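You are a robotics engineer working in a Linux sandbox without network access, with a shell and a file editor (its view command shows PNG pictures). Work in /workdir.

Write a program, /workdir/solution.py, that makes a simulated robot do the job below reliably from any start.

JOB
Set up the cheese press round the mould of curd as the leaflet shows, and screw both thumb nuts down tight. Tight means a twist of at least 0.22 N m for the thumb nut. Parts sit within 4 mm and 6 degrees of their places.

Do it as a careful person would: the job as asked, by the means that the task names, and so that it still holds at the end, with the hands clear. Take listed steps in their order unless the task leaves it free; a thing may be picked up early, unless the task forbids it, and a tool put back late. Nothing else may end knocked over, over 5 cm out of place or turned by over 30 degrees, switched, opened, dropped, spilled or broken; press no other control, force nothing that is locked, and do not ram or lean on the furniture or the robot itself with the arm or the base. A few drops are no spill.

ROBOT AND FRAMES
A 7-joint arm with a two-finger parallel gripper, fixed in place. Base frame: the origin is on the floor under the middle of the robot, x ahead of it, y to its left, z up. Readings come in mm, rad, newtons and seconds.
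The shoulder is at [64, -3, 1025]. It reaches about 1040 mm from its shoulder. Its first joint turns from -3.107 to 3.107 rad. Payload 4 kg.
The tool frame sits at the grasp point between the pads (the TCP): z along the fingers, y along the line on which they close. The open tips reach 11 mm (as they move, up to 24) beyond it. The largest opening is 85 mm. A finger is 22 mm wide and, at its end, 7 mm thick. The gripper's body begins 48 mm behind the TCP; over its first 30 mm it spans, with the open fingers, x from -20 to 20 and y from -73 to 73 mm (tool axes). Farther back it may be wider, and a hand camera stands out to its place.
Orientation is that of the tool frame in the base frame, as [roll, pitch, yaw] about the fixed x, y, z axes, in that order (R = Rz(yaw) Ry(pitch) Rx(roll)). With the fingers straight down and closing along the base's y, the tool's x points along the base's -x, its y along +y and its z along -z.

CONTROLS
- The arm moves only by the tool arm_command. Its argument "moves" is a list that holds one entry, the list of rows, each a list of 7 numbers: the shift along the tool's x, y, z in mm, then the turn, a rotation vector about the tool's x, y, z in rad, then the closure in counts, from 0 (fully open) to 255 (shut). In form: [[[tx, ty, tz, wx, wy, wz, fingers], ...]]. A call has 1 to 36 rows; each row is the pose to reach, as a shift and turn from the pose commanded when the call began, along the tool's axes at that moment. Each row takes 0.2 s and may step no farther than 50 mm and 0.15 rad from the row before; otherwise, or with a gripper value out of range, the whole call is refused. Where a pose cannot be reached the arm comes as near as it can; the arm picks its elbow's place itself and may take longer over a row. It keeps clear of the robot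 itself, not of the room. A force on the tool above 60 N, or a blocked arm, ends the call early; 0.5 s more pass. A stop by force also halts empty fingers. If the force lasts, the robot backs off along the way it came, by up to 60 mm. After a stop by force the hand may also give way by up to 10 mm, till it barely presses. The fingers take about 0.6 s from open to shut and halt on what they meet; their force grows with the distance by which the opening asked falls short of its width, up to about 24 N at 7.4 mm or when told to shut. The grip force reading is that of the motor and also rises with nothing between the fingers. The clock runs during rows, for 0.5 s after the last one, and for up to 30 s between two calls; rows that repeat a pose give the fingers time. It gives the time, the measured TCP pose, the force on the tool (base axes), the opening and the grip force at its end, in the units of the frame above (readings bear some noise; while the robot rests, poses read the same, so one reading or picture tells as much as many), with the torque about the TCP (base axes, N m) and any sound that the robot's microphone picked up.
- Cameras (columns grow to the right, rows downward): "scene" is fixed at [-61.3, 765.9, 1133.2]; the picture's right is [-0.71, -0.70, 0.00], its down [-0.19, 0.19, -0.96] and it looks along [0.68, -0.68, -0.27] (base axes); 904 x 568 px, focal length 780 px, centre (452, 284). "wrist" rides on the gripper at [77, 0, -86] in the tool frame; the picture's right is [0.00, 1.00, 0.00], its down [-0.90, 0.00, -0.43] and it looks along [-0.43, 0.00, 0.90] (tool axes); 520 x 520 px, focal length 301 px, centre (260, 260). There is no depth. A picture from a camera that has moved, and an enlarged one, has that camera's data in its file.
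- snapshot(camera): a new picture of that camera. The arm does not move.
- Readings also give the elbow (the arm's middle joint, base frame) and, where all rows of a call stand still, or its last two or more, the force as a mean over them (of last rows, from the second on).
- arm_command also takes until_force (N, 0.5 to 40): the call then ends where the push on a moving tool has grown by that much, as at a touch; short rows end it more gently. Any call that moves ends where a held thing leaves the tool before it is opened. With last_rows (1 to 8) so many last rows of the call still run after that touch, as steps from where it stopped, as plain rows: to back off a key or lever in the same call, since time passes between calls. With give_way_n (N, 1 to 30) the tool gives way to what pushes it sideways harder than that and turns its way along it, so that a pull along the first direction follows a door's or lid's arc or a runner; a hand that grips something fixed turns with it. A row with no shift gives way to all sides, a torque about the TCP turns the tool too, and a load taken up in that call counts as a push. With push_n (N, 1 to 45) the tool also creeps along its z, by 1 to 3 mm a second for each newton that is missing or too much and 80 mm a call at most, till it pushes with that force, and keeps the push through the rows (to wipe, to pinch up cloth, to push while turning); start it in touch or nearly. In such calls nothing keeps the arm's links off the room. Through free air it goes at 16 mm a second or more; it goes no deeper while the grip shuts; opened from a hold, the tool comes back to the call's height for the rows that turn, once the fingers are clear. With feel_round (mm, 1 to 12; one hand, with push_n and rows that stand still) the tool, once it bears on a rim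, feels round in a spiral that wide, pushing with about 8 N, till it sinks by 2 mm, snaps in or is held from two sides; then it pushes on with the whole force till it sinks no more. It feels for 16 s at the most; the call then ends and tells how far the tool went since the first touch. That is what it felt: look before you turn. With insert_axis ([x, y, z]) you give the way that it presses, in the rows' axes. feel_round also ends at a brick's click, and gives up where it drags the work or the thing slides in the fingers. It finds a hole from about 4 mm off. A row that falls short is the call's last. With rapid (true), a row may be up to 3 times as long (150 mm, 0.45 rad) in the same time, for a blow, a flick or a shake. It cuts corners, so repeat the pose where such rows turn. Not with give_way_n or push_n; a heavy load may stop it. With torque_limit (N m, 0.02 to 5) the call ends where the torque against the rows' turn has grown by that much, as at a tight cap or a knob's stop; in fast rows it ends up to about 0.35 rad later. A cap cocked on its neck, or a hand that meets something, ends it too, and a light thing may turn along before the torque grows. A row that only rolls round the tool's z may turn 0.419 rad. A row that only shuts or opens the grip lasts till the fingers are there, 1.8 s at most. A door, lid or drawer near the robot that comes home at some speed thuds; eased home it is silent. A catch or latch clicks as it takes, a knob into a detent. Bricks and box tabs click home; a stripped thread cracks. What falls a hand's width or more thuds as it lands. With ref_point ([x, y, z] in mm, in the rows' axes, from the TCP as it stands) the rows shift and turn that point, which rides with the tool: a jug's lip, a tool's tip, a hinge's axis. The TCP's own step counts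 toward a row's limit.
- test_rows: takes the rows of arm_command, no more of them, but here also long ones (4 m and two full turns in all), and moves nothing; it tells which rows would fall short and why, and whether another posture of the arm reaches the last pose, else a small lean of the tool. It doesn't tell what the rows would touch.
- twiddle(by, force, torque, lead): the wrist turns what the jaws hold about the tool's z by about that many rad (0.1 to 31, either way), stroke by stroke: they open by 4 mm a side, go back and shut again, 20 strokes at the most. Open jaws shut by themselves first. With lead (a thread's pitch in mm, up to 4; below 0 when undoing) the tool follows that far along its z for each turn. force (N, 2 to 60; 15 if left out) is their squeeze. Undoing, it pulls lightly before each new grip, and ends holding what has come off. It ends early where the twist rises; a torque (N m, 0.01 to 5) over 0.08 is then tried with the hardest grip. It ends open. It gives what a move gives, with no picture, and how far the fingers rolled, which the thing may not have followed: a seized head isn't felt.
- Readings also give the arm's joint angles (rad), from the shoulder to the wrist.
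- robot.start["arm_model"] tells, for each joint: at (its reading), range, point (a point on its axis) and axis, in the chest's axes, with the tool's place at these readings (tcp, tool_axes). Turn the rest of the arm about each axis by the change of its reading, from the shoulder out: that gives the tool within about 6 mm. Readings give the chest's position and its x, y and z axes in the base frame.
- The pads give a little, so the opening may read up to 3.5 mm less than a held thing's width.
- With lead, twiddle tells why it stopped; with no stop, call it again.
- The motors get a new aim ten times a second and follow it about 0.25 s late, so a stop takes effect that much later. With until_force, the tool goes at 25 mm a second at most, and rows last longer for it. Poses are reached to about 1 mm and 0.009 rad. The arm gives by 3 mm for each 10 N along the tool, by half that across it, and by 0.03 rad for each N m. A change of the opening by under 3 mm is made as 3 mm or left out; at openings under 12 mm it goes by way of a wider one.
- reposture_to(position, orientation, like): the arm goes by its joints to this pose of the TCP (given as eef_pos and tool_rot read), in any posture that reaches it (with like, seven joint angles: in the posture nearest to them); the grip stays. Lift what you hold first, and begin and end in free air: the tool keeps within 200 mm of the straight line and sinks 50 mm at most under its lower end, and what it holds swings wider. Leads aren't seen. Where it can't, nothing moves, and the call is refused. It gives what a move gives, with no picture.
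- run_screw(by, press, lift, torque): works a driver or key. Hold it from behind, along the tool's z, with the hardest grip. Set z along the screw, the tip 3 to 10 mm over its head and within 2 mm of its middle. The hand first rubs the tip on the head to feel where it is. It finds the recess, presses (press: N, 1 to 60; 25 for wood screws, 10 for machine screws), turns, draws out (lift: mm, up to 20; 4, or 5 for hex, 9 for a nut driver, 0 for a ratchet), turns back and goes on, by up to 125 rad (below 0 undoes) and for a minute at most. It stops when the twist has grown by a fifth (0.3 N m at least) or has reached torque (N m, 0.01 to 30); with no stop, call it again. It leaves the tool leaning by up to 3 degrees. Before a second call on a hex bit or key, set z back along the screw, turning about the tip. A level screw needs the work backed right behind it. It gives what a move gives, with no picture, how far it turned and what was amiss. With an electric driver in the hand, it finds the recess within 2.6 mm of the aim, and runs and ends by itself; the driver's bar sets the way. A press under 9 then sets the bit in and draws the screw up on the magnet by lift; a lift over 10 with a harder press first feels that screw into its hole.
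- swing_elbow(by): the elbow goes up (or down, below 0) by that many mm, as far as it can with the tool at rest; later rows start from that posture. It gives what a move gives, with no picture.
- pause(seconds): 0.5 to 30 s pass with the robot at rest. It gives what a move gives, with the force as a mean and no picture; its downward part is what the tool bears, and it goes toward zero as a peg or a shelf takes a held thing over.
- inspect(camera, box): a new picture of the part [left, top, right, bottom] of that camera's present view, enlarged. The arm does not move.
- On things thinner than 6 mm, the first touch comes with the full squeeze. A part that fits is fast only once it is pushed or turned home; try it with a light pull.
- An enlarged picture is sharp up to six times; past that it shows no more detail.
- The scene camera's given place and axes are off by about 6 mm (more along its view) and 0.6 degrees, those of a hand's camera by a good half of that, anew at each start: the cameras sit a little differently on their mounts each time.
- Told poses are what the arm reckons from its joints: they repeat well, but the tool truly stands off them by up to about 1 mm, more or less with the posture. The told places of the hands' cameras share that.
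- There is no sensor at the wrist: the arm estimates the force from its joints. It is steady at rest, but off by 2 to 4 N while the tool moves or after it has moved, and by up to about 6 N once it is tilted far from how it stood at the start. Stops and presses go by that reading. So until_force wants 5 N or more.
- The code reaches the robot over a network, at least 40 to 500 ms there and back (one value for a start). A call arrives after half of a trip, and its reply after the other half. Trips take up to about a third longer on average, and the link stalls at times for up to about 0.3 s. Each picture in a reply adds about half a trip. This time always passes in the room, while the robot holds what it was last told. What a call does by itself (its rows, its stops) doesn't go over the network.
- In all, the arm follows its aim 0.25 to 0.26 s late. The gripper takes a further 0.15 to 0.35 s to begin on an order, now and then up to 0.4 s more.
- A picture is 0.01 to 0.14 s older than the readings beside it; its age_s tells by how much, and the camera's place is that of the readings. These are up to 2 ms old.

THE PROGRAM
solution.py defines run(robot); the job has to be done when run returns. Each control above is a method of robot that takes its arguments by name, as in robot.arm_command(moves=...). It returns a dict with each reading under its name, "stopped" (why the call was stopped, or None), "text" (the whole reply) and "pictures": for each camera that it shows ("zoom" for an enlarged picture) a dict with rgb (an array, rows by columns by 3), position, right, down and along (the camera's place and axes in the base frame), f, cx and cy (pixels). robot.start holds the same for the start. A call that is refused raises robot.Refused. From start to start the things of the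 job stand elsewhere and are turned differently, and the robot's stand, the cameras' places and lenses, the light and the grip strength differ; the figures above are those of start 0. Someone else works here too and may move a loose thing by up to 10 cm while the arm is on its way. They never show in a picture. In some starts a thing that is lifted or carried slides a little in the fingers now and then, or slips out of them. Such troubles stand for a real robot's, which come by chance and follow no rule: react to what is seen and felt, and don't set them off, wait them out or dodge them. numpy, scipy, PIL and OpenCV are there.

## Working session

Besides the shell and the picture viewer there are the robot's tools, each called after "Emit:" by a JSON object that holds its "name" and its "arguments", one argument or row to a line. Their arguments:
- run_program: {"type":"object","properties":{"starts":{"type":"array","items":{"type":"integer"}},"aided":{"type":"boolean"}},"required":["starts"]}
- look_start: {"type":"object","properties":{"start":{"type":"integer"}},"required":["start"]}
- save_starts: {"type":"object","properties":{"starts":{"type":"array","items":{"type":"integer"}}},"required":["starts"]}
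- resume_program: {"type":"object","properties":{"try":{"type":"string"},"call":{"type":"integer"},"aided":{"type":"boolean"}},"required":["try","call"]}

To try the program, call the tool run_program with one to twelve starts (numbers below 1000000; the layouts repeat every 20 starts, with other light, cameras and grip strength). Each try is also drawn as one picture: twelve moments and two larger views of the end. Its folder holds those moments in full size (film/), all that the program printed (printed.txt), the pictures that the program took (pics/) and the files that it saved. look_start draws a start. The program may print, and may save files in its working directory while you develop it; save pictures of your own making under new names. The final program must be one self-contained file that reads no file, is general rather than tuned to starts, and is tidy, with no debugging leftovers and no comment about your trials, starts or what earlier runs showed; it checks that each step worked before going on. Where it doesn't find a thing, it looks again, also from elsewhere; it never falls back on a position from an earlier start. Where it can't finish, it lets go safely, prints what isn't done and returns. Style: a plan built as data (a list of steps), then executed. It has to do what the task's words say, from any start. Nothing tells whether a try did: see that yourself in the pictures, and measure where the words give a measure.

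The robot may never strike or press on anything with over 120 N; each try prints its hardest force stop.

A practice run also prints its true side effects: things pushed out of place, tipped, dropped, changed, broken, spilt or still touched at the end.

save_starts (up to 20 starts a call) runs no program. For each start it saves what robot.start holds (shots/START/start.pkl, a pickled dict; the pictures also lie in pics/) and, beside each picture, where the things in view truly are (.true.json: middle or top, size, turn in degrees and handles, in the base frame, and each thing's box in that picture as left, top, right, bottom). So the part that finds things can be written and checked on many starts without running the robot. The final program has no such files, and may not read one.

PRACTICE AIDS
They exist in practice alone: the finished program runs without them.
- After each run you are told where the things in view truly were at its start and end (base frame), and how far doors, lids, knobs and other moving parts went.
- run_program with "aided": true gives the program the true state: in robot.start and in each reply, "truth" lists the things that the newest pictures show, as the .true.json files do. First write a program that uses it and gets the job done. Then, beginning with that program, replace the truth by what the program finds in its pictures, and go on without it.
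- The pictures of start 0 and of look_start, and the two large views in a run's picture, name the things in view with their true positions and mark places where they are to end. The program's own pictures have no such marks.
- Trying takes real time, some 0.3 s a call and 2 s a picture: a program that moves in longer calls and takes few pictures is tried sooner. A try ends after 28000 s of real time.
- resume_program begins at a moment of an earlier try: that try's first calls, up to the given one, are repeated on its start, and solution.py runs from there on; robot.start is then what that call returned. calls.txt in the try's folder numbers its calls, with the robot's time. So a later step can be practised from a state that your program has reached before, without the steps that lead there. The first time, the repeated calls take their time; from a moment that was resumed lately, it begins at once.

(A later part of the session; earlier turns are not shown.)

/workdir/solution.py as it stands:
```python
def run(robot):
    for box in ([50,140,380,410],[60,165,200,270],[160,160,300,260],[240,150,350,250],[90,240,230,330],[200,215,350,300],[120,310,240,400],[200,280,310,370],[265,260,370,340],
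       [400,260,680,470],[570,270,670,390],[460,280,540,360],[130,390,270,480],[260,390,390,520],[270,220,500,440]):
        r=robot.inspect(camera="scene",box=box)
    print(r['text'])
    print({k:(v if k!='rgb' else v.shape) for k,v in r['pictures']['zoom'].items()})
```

View /workdir/runs/003_start0/pics/001_zoom.png

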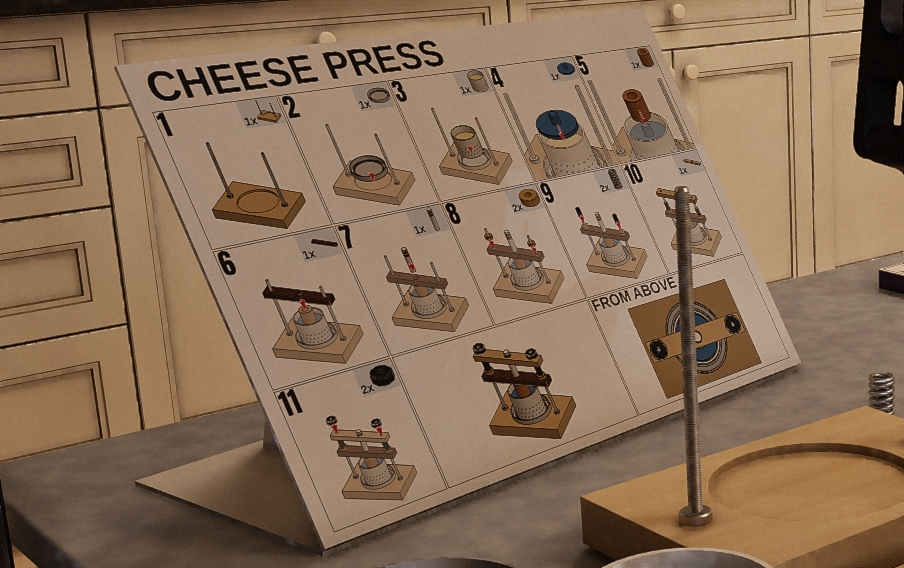

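View /workdir/runs/003_start0/pics/002_zoom.png

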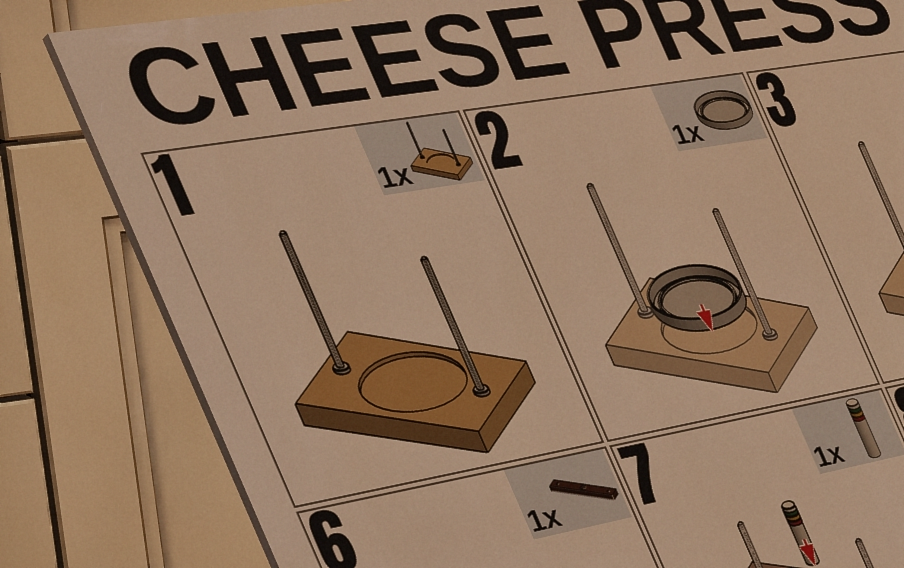

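View /workdir/runs/003_start0/pics/010_zoom.png

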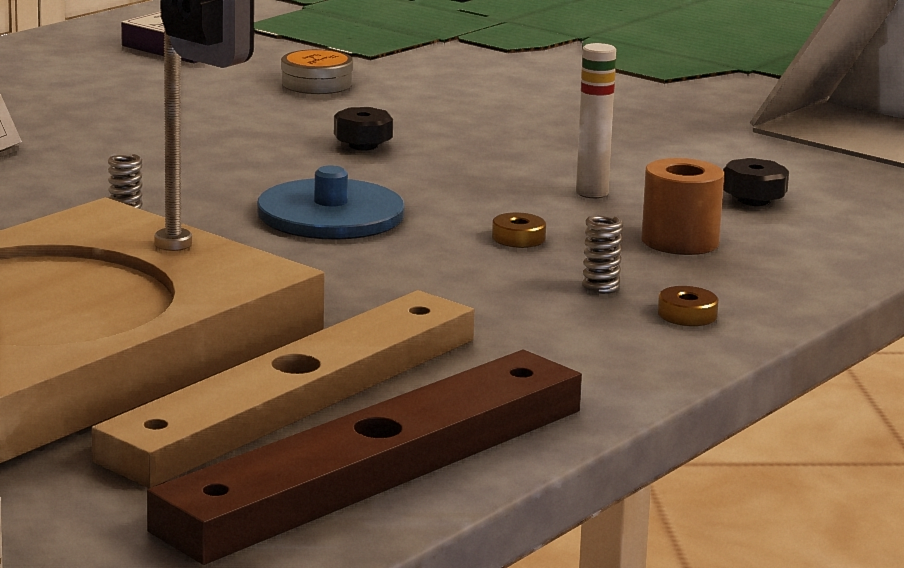

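View /workdir/runs/003_start0/pics/004_zoom.png

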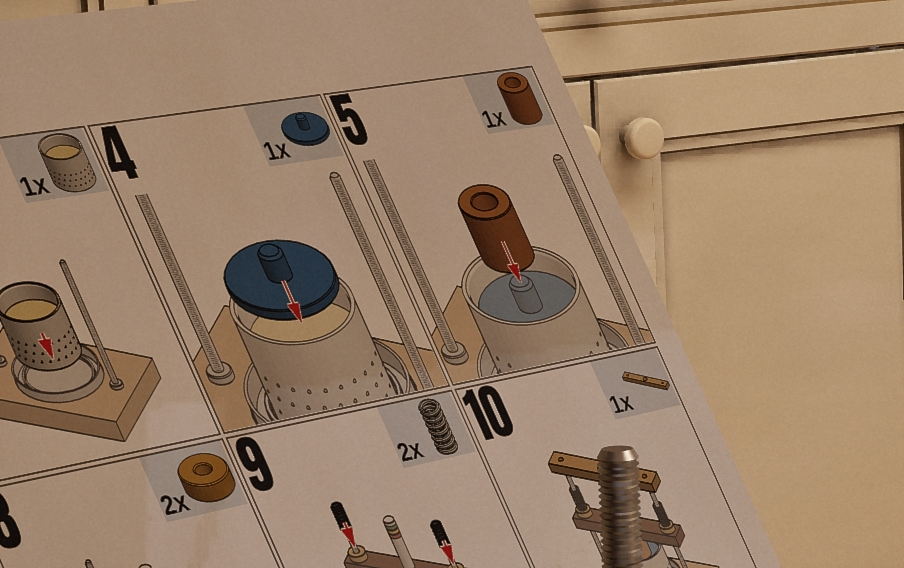

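View /workdir/runs/003_start0/pics/006_zoom.png

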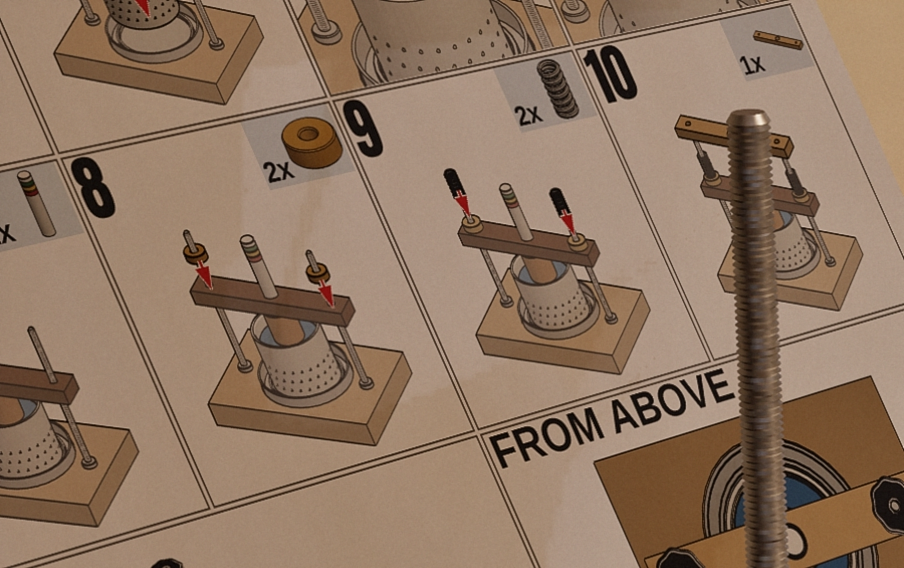

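View /workdir/runs/003_start0/pics/008_zoom.png

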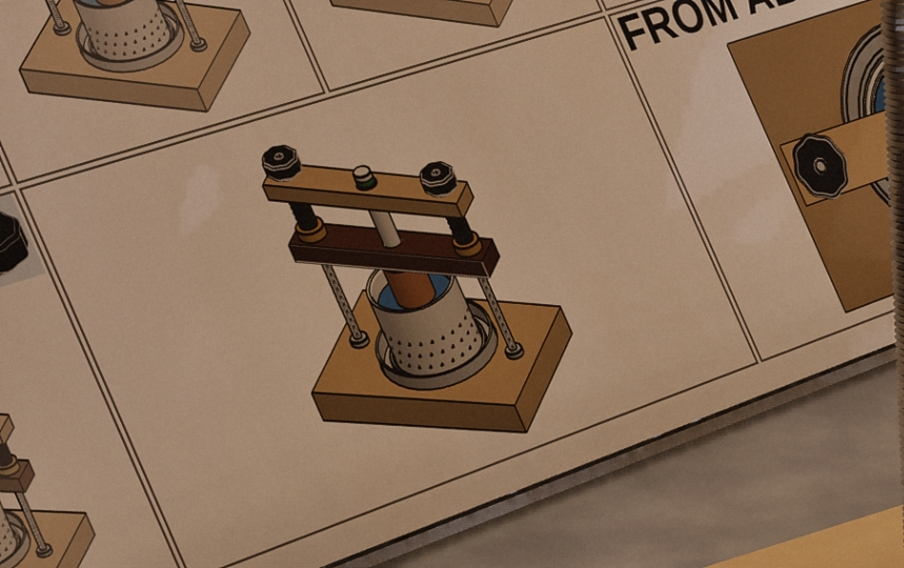

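View /workdir/runs/003_start0/pics/013_zoom.png

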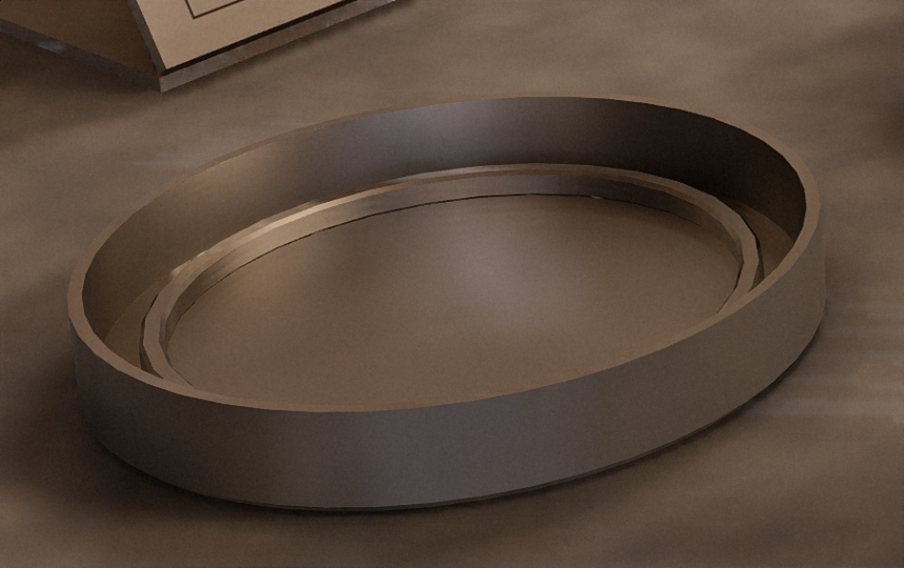

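View /workdir/runs/003_start0/film.png

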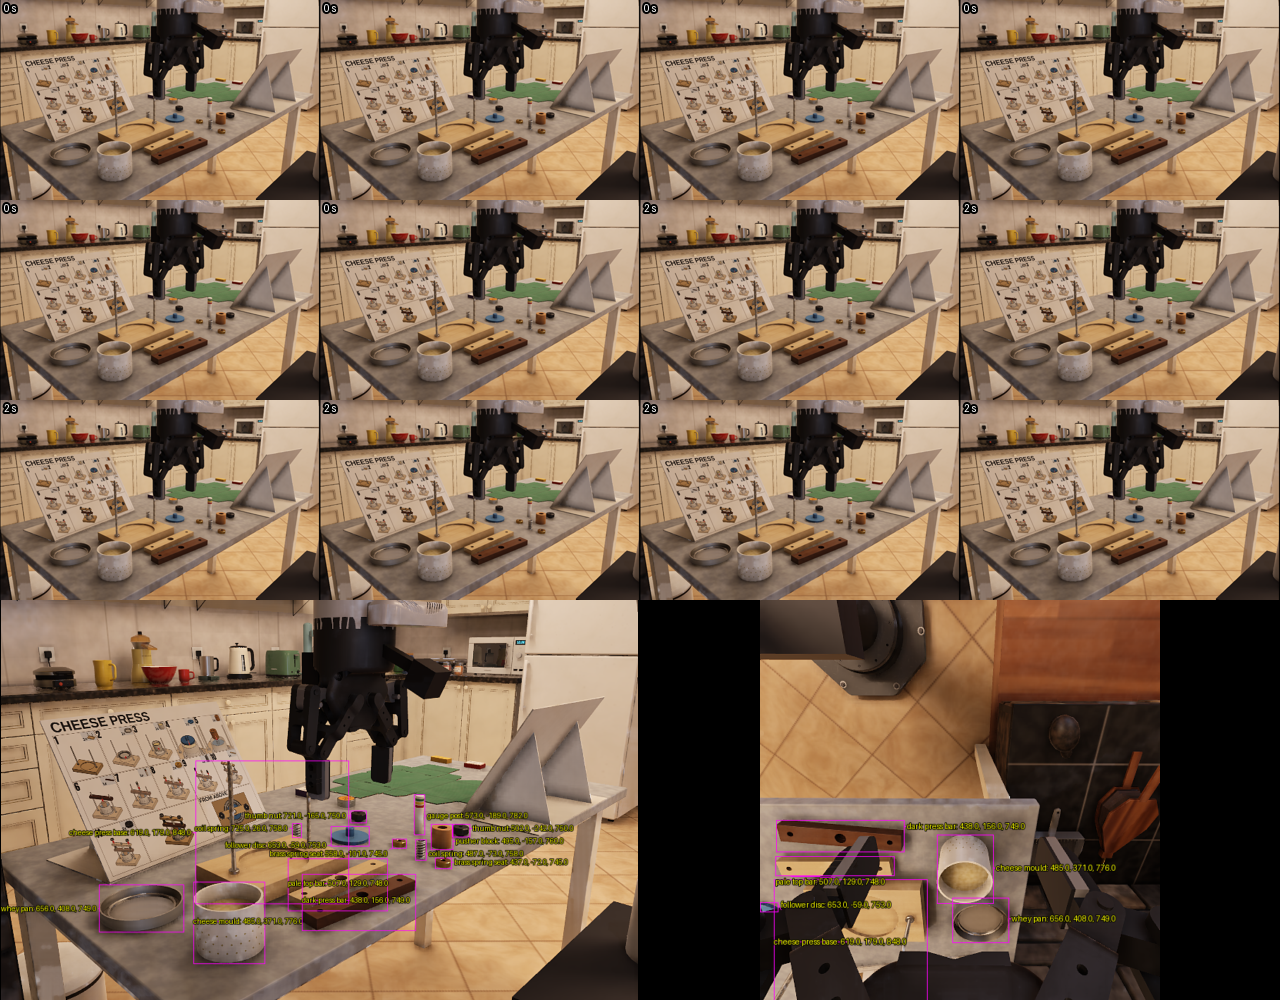

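```bash
cd /workdir; python3 - <<'E'
import json,pickle,cv2,numpy as np,collections
sz=collections.defaultdict(set)
for s in range(20):
    for x in json.load(open(f'/workdir/shots/{s}/pics/000_scene.true.json'))['things']:
        if 'size' in x: sz[x['name']].add((tuple(x['size']),x['tilt'],tuple(x.get('foot_top_z',[]))))
        if x['name'] in('leaflet',) or 'wing' in x['name']: print(s,x)
for k,v in sz.items(): print(k,v)
import os
os.makedirs('v',exist_ok=True)
for k in range(2):
    ims=[cv2.resize(cv2.imread(f'shots/{s}/pics/000_scene.png'),(600,377),interpolation=cv2.INTER_AREA) for s in range(k*9+2,k*9+11)]
    for i,im in enumerate(ims): cv2.putText(im,str(k*9+2+i),(5,25),0,1,(0,255,255),2)
    cv2.imwrite(f'v/sc{k}.png',np.vstack([np.hstack(ims[i*3:i*3+3]) for i in range(3)]))
ims=[cv2.resize(cv2.imread(f'shots/{s}/pics/000_wrist.png'),(360,360),interpolation=cv2.INTER_AREA) for s in range(20)]
cv2.imwrite(f'v/wr.png',np.vstack([np.hstack(ims[i*5:i*5+5]) for i in range(4)]))
E
```

```text
2 {'name': 'leaflet', 'centre': [838.0, 21.0, 873.0], 'size': [420.0, 193.0, 265.0], 'yaw': -86.0, 'tilt': 0, 'foot_top_z': [740.0, 1005.0], 'box': [153, 134, 434, 383]}
6 {'name': 'leaflet', 'centre': [526.0, -565.0, 873.0], 'size': [420.0, 193.0, 265.0], 'yaw': 90.0, 'tilt': 0, 'foot_top_z': [740.0, 1005.0], 'box': [553, 57, 715, 257]}
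6 {'name': 'green mailer right lid wing', 'centre': [754.0, -443.0, 741.0], 'handles': [[740.0, -417.0, 741.0]], 'moves': 'turns', 'axis': [1.0, 0.0, 0.0], 'pivot': [757.0, -468.0, 741.0], 'now': 0.0, 'shut_open': [90.0, 0.0], 'box': [480, 200, 538, 219]}
9 {'name': 'leaflet', 'centre': [476.0, -615.0, 873.0], 'size': [420.0, 193.0, 265.0], 'yaw': 90.0, 'tilt': 0, 'foot_top_z': [740.0, 1005.0], 'box': [533, 145, 676, 317]}
12 {'name': 'leaflet', 'centre': [426.0, -615.0, 873.0], 'size': [420.0, 193.0, 265.0], 'yaw': 90.0, 'tilt': 0, 'foot_top_z': [740.0, 1005.0], 'box': [476, 115, 588, 286]}
12 {'name': 'green mailer right lid wing', 'centre': [654.0, -492.0, 741.0], 'handles': [[641.0, -467.0, 741.0]], 'moves': 'turns', 'axis': [1.0, 0.0, 0.0], 'pivot': [657.0, -518.0, 741.0], 'now': 0.0, 'shut_open': [90.0, 0.0], 'box': [386, 258, 447, 270]}
16 {'name': 'leaflet', 'centre': [426.0, -515.0, 873.0], 'size': [420.0, 193.0, 265.0], 'yaw': 90.0, 'tilt': 0, 'foot_top_z': [740.0, 1005.0], 'box': [642, 61, 862, 282]}
16 {'name': 'green mailer right lid wing', 'centre': [654.0, -393.0, 741.0], 'handles': [[640.0, -367.0, 741.0]], 'moves': 'turns', 'axis': [1.0, 0.0, 0.0], 'pivot': [657.0, -418.0, 741.0], 'now': 0.0, 'shut_open': [90.0, 0.0], 'box': [582, 197, 639, 221]}
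cheese press base {((220.0, 150.0, 217.0), 0, (740.0, 957.0))}
gauge post {((18.0, 18.0, 85.0), 0, (740.0, 825.0))}
whey pan {((120.0, 120.0, 18.0), 0, (740.0, 758.0))}
cheese mould {((90.0, 90.0, 72.0), 0, (740.0, 812.0))}
follower disc {((80.0, 80.0, 26.0), 0, (740.0, 766.0))}
pusher block {((40.0, 40.0, 40.0), 0, (740.0, 780.0))}
dark press bar {((210.0, 34.0, 18.0), 0, (740.0, 758.0))}
pale top bar {((210.0, 34.0, 16.0), 0, (740.0, 756.0))}
brass spring seat {((28.0, 28.0, 10.0), 0, (740.0, 750.0))}
coil spring {((19.0, 19.0, 36.0), 0, (740.0, 776.0))}
thumb nut {((36.0, 36.0, 20.0), 0, (740.0, 760.0))}
leaflet {((420.0, 193.0, 265.0), 0, (740.0, 1005.0))}
```

View /workdir/v/sc0.png

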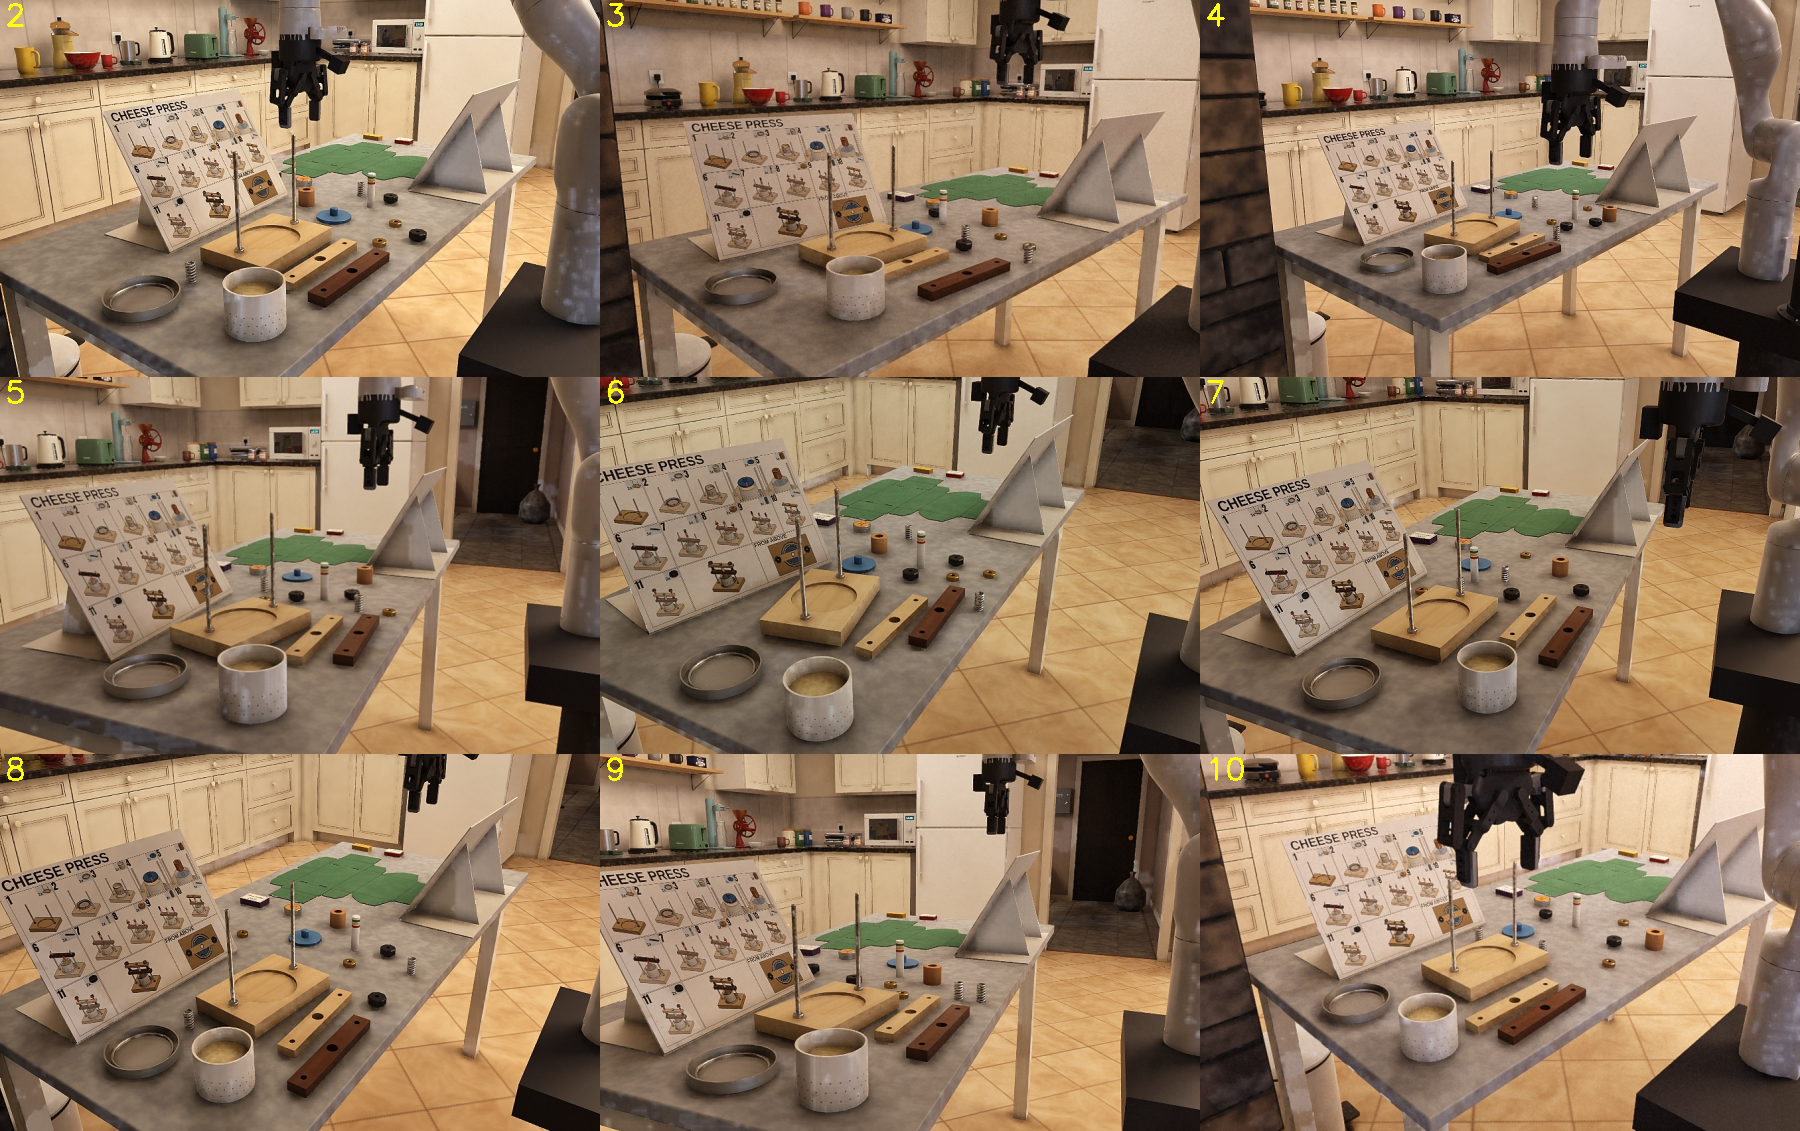

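View /workdir/v/sc1.png

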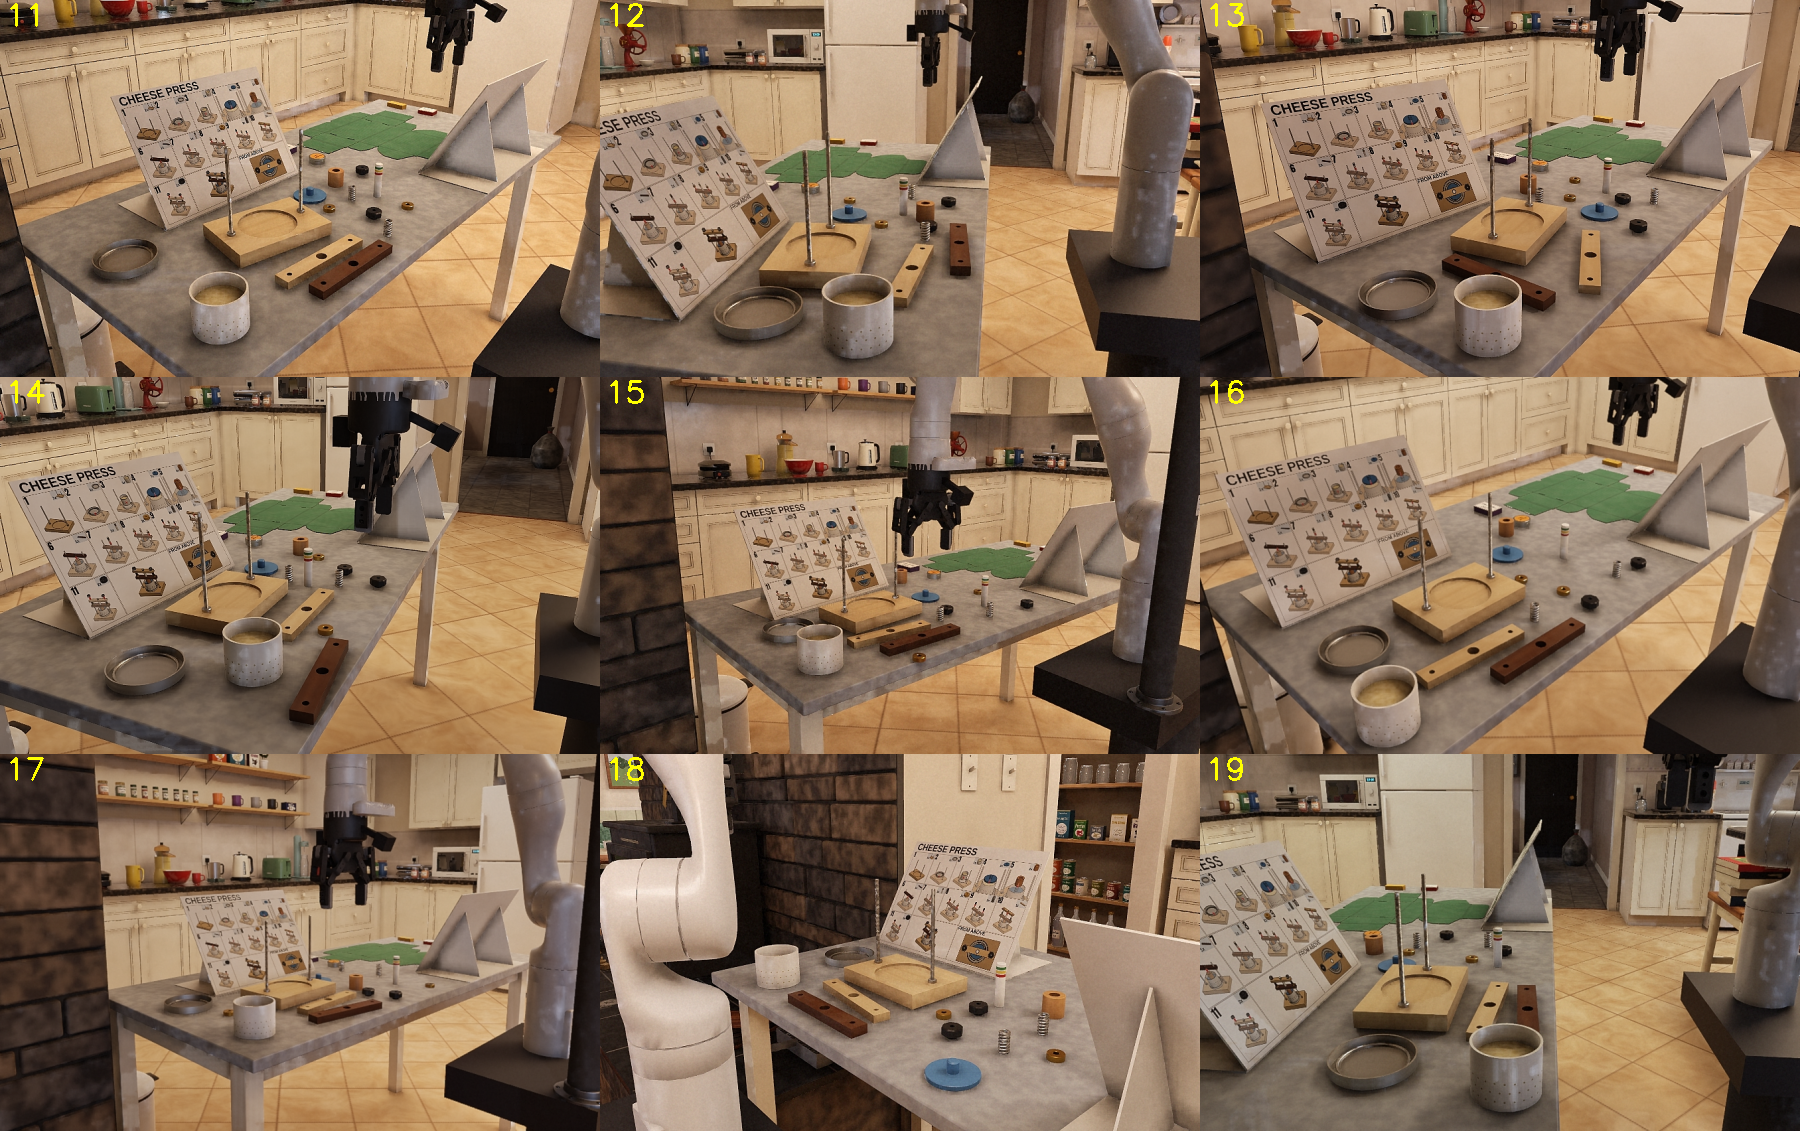

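View /workdir/v/wr.png

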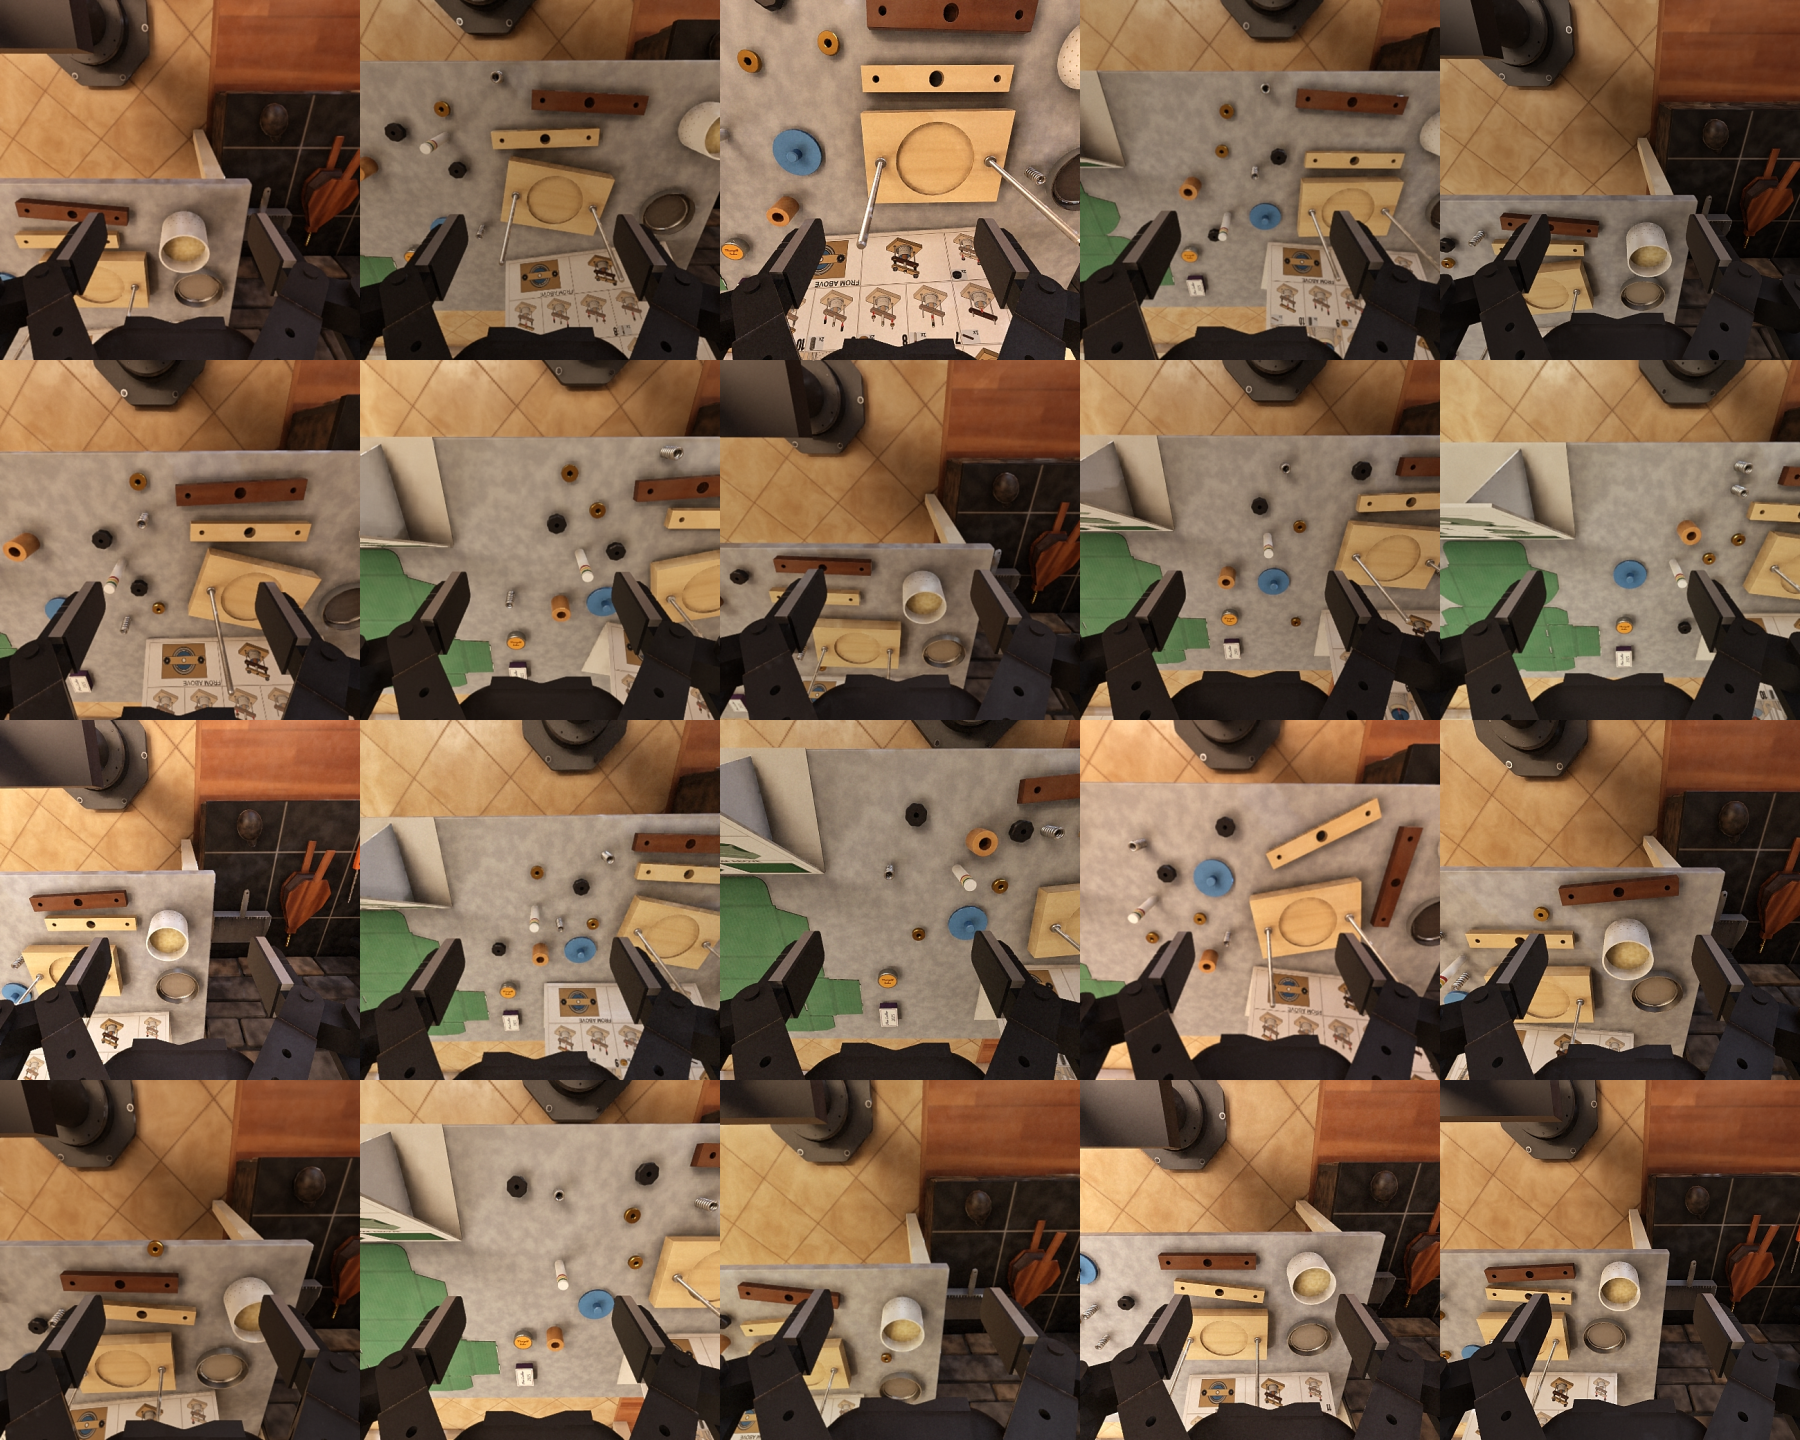

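```bash
mkdir -p /workdir/dev; cd /workdir; cat > dev/lib0.py <<'E'
import numpy as np, time, pickle, json
from scipy.spatial.transform import Rotation as Rot
DOWN=np.diag([-1.,1,-1])
def ori(yaw=0,tilt=0):
    return Rot.from_euler('z',yaw).as_matrix()@DOWN@Rot.from_euler('y',tilt).as_matrix()
def counts(w): return float(np.clip((85-w)/85*255,0,255))
class Arm:
    def __init__(s,robot):
        s.r=robot; s.g=0; s.take(robot.start); s.truth=robot.start.get('truth')
    def take(s,d):
        s.d=d
        if 'eef_pos' in d:
            s.p=np.array(d['eef_pos'],float); s.R=Rot.from_euler('xyz',d['tool_rot']).as_matrix()
        if d.get('truth'): s.truth=d['truth']
        return d
    def show(s,tag=''):
        d=s.d
        print(tag,'t',d['time_s'],'p',d['eef_pos'],'rot',d['tool_rot'],'F',d['wrist_force'],'T',d['wrist_torque'],'w',d['grip_width'],d['grip_force'],'stop',d['stopped'],flush=True)
    def rows(s,ways,step=40,turn=.14):
        out=[]; p0,R0=s.p,s.R
        for p,R in ways:
            p=np.array(p,float); R=R0 if R is None else R
            rv=Rot.from_matrix(R0.T@R).as_rotvec()
            n=int(max(1,np.ceil(np.linalg.norm(p-p0)/step),np.ceil(np.linalg.norm(rv)/turn)))
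            for k in range(1,n+1):
                out.append((p0+(p-p0)*k/n,R0@Rot.from_rotvec(rv*k/n).as_matrix()))
            p0,R0=p,R
        return out
    def go(s,*ways,step=40,hold=0,**kw):
        ps=s.rows(ways,step); ps+= [ps[-1]]*hold
        while ps:
            part,ps=ps[:20],ps[20:]
            rows=[[*map(float,s.R.T@(p-s.p)),*map(float,Rot.from_matrix(s.R.T@R).as_rotvec()),s.g] for p,R in part]
            d=s.take(s.r.arm_command(moves=[rows],**kw))
            if d['stopped']: break
        return d
    def grip(s,g,n=1):
        s.g=g
        return s.take(s.r.arm_command(moves=[[[0,0,0,0,0,0,g]]*n]))
    def thing(s,name,k=0):
        t=s.truth['things'] if isinstance(s.truth,dict) else s.truth
        return [x for x in t if name in x['name']][k]
    def zoom(s,cam,P,half):
        pic=s.cam(cam); v=np.array(P)-pic['position']; z=v@pic['along']
        u=pic['cx']+pic['f']*(v@pic['right'])/z; w=pic['cy']+pic['f']*(v@pic['down'])/z
        h=max(half*pic['f']/z,44)
        W,H=(520,520) if cam=='wrist' else (904,568)
        hx=h*W/H
        u=np.clip(u,hx,W-hx); w=np.clip(w,h,H-h)
        return s.take(s.r.inspect(camera=cam,box=[int(u-hx),int(w-h),int(u+hx),int(w+h)]))
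    def cam(s,cam):
        c=s.r.start['pictures'][cam]
        if cam=='scene': return c
        p0=np.array(s.r.start['eef_pos']); R0=Rot.from_euler('xyz',s.r.start['tool_rot']).as_matrix()
        M=s.R@R0.T
        return dict(c,position=s.p+M@(c['position']-p0),right=M@c['right'],down=M@c['down'],along=M@c['along'])
E
cat dev/lib0.py > solution.py; cat >> solution.py <<'E'
def run(robot):
    a=Arm(robot); T=a.truth
    t0=time.time()
    d=a.go(([450,200,1100],ori())); print(d['text']); print(d.keys(), d['pictures'].keys(), time.time()-t0)
    a.show('1'); a.go(([450,200,1100],ori())); a.show('2'); a.go(([450,200,1100],ori())); a.show('3')
    for g in (0,30,60,90,120,150,180,200,210,220,230,240,255,0):
        a.grip(g); a.show(f'g{g}')
    a.truth=T
    for name,half,dz in (('whey',70,110),('mould',60,130),('follower',50,90),('pusher',35,100),('dark',110,100),('pale',110,100),('gauge',50,130),('seat',20,70),('spring',25,90),('nut',25,70)):
        a.truth=T
        c=np.array(a.thing(name)['centre'] if name!='spring' else a.thing('coil',1)['centre'])
        a.go(([a.p[0],a.p[1],1020],None),([c[0]-15,c[1],1020],ori()),([c[0]-15,c[1],740+dz],ori()),hold=1); a.show(name)
        a.take(robot.snapshot(camera='wrist'))
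        a.zoom('wrist',c,half)
        if name=='nut': a.zoom('scene',a.p+[0,0,90],140)
    print(time.time()-t0)
E
```

```text
(no output)
```

Emit:
{"name": "run_program", "arguments": {
  "starts": [0],
  "aided": true
}}

```text
start 0: the program ran to its end; ended at 61 s after 49 calls; force stops 0; side effects: none; picture: runs/004_start0/film.png
truly, at the start (base frame, mm): cheese press base middle [619.0, 179.0, 848.0], turned -90.0 degrees; gauge post middle [573.0, -189.0, 782.0], turned -105.0 degrees; whey pan middle [656.0, 408.0, 749.0], turned 170.0 degrees; cheese mould middle [485.0, 371.0, 776.0], turned 168.0 degrees; follower disc middle [653.0, -59.0, 753.0], turned 46.0 degrees; pusher block middle [495.0, -157.0, 760.0], turned 106.0 degrees; dark press bar middle [438.0, 156.0, 749.0], turned -96.0 degrees; pale top bar middle [507.0, 129.0, 748.0], turned -90.0 degrees; brass spring seat middle [437.0, -72.0, 745.0], turned 82.0 degrees; coil spring middle [725.0, 26.0, 758.0], turned 30.0 degrees; brass spring seat middle [558.0, -101.0, 745.0], turned -103.0 degrees; coil spring middle [487.0, -73.0, 758.0], turned 9.0 degrees; thumb nut middle [721.0, -165.0, 750.0], turned -151.0 degrees; thumb nut middle [502.0, -242.0, 750.0], turned -138.0 degrees
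truly, at the end (base frame, mm): cheese press base middle [619.0, 179.0, 848.0], turned -90.0 degrees; gauge post middle [573.0, -189.0, 782.0], turned -105.0 degrees; whey pan middle [656.0, 408.0, 749.0], turned 170.0 degrees; cheese mould middle [485.0, 371.0, 776.0], turned 168.0 degrees; follower disc middle [653.0, -59.0, 753.0], turned 46.0 degrees; pusher block middle [495.0, -157.0, 760.0], turned 106.0 degrees; dark press bar middle [438.0, 156.0, 749.0], turned -96.0 degrees; pale top bar middle [507.0, 129.0, 748.0], turned -90.0 degrees; brass spring seat middle [437.0, -72.0, 745.0], turned 82.0 degrees; coil spring middle [725.0, 26.0, 758.0], turned 30.0 degrees; brass spring seat middle [558.0, -101.0, 745.0], turned -103.0 degrees; coil spring middle [487.0, -73.0, 758.0], turned 9.0 degrees; thumb nut middle [721.0, -165.0, 750.0], turned -151.0 degrees; thumb nut middle [502.0, -242.0, 750.0], turned -138.0 degrees; salve tin middle [830.0, -245.0, 749.0], turned 90.0 degrees; plum leather box middle [960.0, -245.0, 749.0], turned -178.0 degrees
truly, parts that move: green mailer right lid wing turns from 90 (shut) to 0 (open) degrees: 0 at the start, 0 to 0 on the way, 0 at the end
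9] rot [-3.138, -0.002, 3.141] F [-1.1, -0.2, 1.5] T [0.07, 0.03, 0.07] w 45.1 0.1 stop None
g150 t 10.7 p [450.8, 200.3, 1099.9] rot [-3.138, -0.002, 3.141] F [-1.1, -0.1, 1.6] T [0.06, 0.03, 0.07] w 35.1 0.1 stop None
g180 t 11.8 p [450.8, 200.3, 1099.9] rot [-3.138, -0.002, 3.141] F [-1.2, -0.1, 1.5] T [0.06, 0.02, 0.08] w 25.2 0.0 stop None
g200 t 12.8 p [450.8, 200.3, 1099.9] rot [-3.138, -0.002, 3.141] F [-1.2, -0.1, 1.5] T [0.06, 0.03, 0.07] w 18.1 0.0 stop None
g210 t 14.1 p [450.8, 200.3, 1099.9] rot [-3.138, -0.002, 3.141] F [-1.2, -0.1, 1.5] T [0.06, 0.04, 0.08] w 15.2 0.1 stop None
g220 t 15.3 p [450.8, 200.3, 1099.9] rot [-3.138, -0.002, 3.141] F [-1.2, -0.1, 1.5] T [0.06, 0.03, 0.07] w 11.8 0.1 stop None
g230 t 16.6 p [450.8, 200.3, 1099.9] rot [-3.138, -0.002, 3.141] F [-1.1, -0.1, 1.5] T [0.06, 0.04, 0.06] w 8.1 0.0 stop None
g240 t 17.9 p [450.8, 200.3, 1099.9] rot [-3.138, -0.002, 3.141] F [-1.2, -0.1, 1.5] T [0.06, 0.04, 0.07] w 5.9 0.1 stop None
g255 t 19.0 p [450.8, 200.3, 1099.9] rot [-3.138, -0.002, 3.141] F [-1.1, -0.1, 1.5] T [0.06, 0.04, 0.07] w 0.0 19.0 stop None
g0 t 20.6 p [450.8, 200.3, 1099.9] rot [-3.138, -0.002, 3.141] F [-1.2, -0.1, 1.5] T [0.05, 0.04, 0.06] w 85.1 0.1 stop None
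whey t 23.4 p [612.0, 377.1, 1020.3] rot [-3.14, 0.0, 3.141] F [0.1, -1.1, 0.0] T [0.26, 0.11, 0.03] w 85.1 0.1 stop None
mould t 26.6 p [470.0, 371.5, 870.2] rot [3.14, 0.002, 3.14] F [1.8, -0.5, 1.0] T [0.2, 0.41, 0.01] w 85.1 0.1 stop None
follower t 32.4 p [636.7, -58.9, 829.7] rot [-3.138, -0.004, 3.141] F [0.4, -1.5, 1.0] T [0.16, 0.18, -0.04] w 85.1 0.0 stop None
pusher t 36.6 p [480.0, -156.9, 840.0] rot [3.138, 0.0, -3.14] F [-0.3, -0.2, 1.9] T [-0.02, 0.09, -0.03] w 85.1 0.1 stop None
dark t 41.1 p [424.0, 155.7, 839.5] rot [3.14, 0.002, -3.142] F [1.1, -0.7, 1.8] T [0.16, 0.16, 0.2] w 85.1 0.0 stop None
pale t 44.5 p [491.4, 129.2, 839.6] rot [-3.14, 0.002, -3.14] F [1.5, -0.7, 1.4] T [-0.1, 0.3, -0.17] w 85.1 0.0 stop None
gauge t 49.0 p [558.1, -189.4, 870.0] rot [-3.14, -0.002, 3.141] F [0.3, -0.1, 1.5] T [-0.01, -0.01, 0.16] w 85.1 0.0 stop None
seat t 53.0 p [421.7, -71.3, 810.4] rot [3.141, -0.002, -3.14] F [1.3, -0.8, 0.4] T [0.03, 0.37, -0.04] w 85.1 0.1 stop None
spring t 56.6 p [472.3, -73.8, 830.4] rot [3.141, -0.002, -3.14] F [0.8, -0.7, 0.7] T [0.16, 0.13, -0.16] w 85.1 0.0 stop None
nut t 61.1 p [685.0, -158.3, 1020.7] rot [-3.14, 0.005, 3.138] F [0.8, -0.4, 0.8] T [0.09, 0.25, -0.02] w 85.1 0.0 stop None
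35.20065379142761
```

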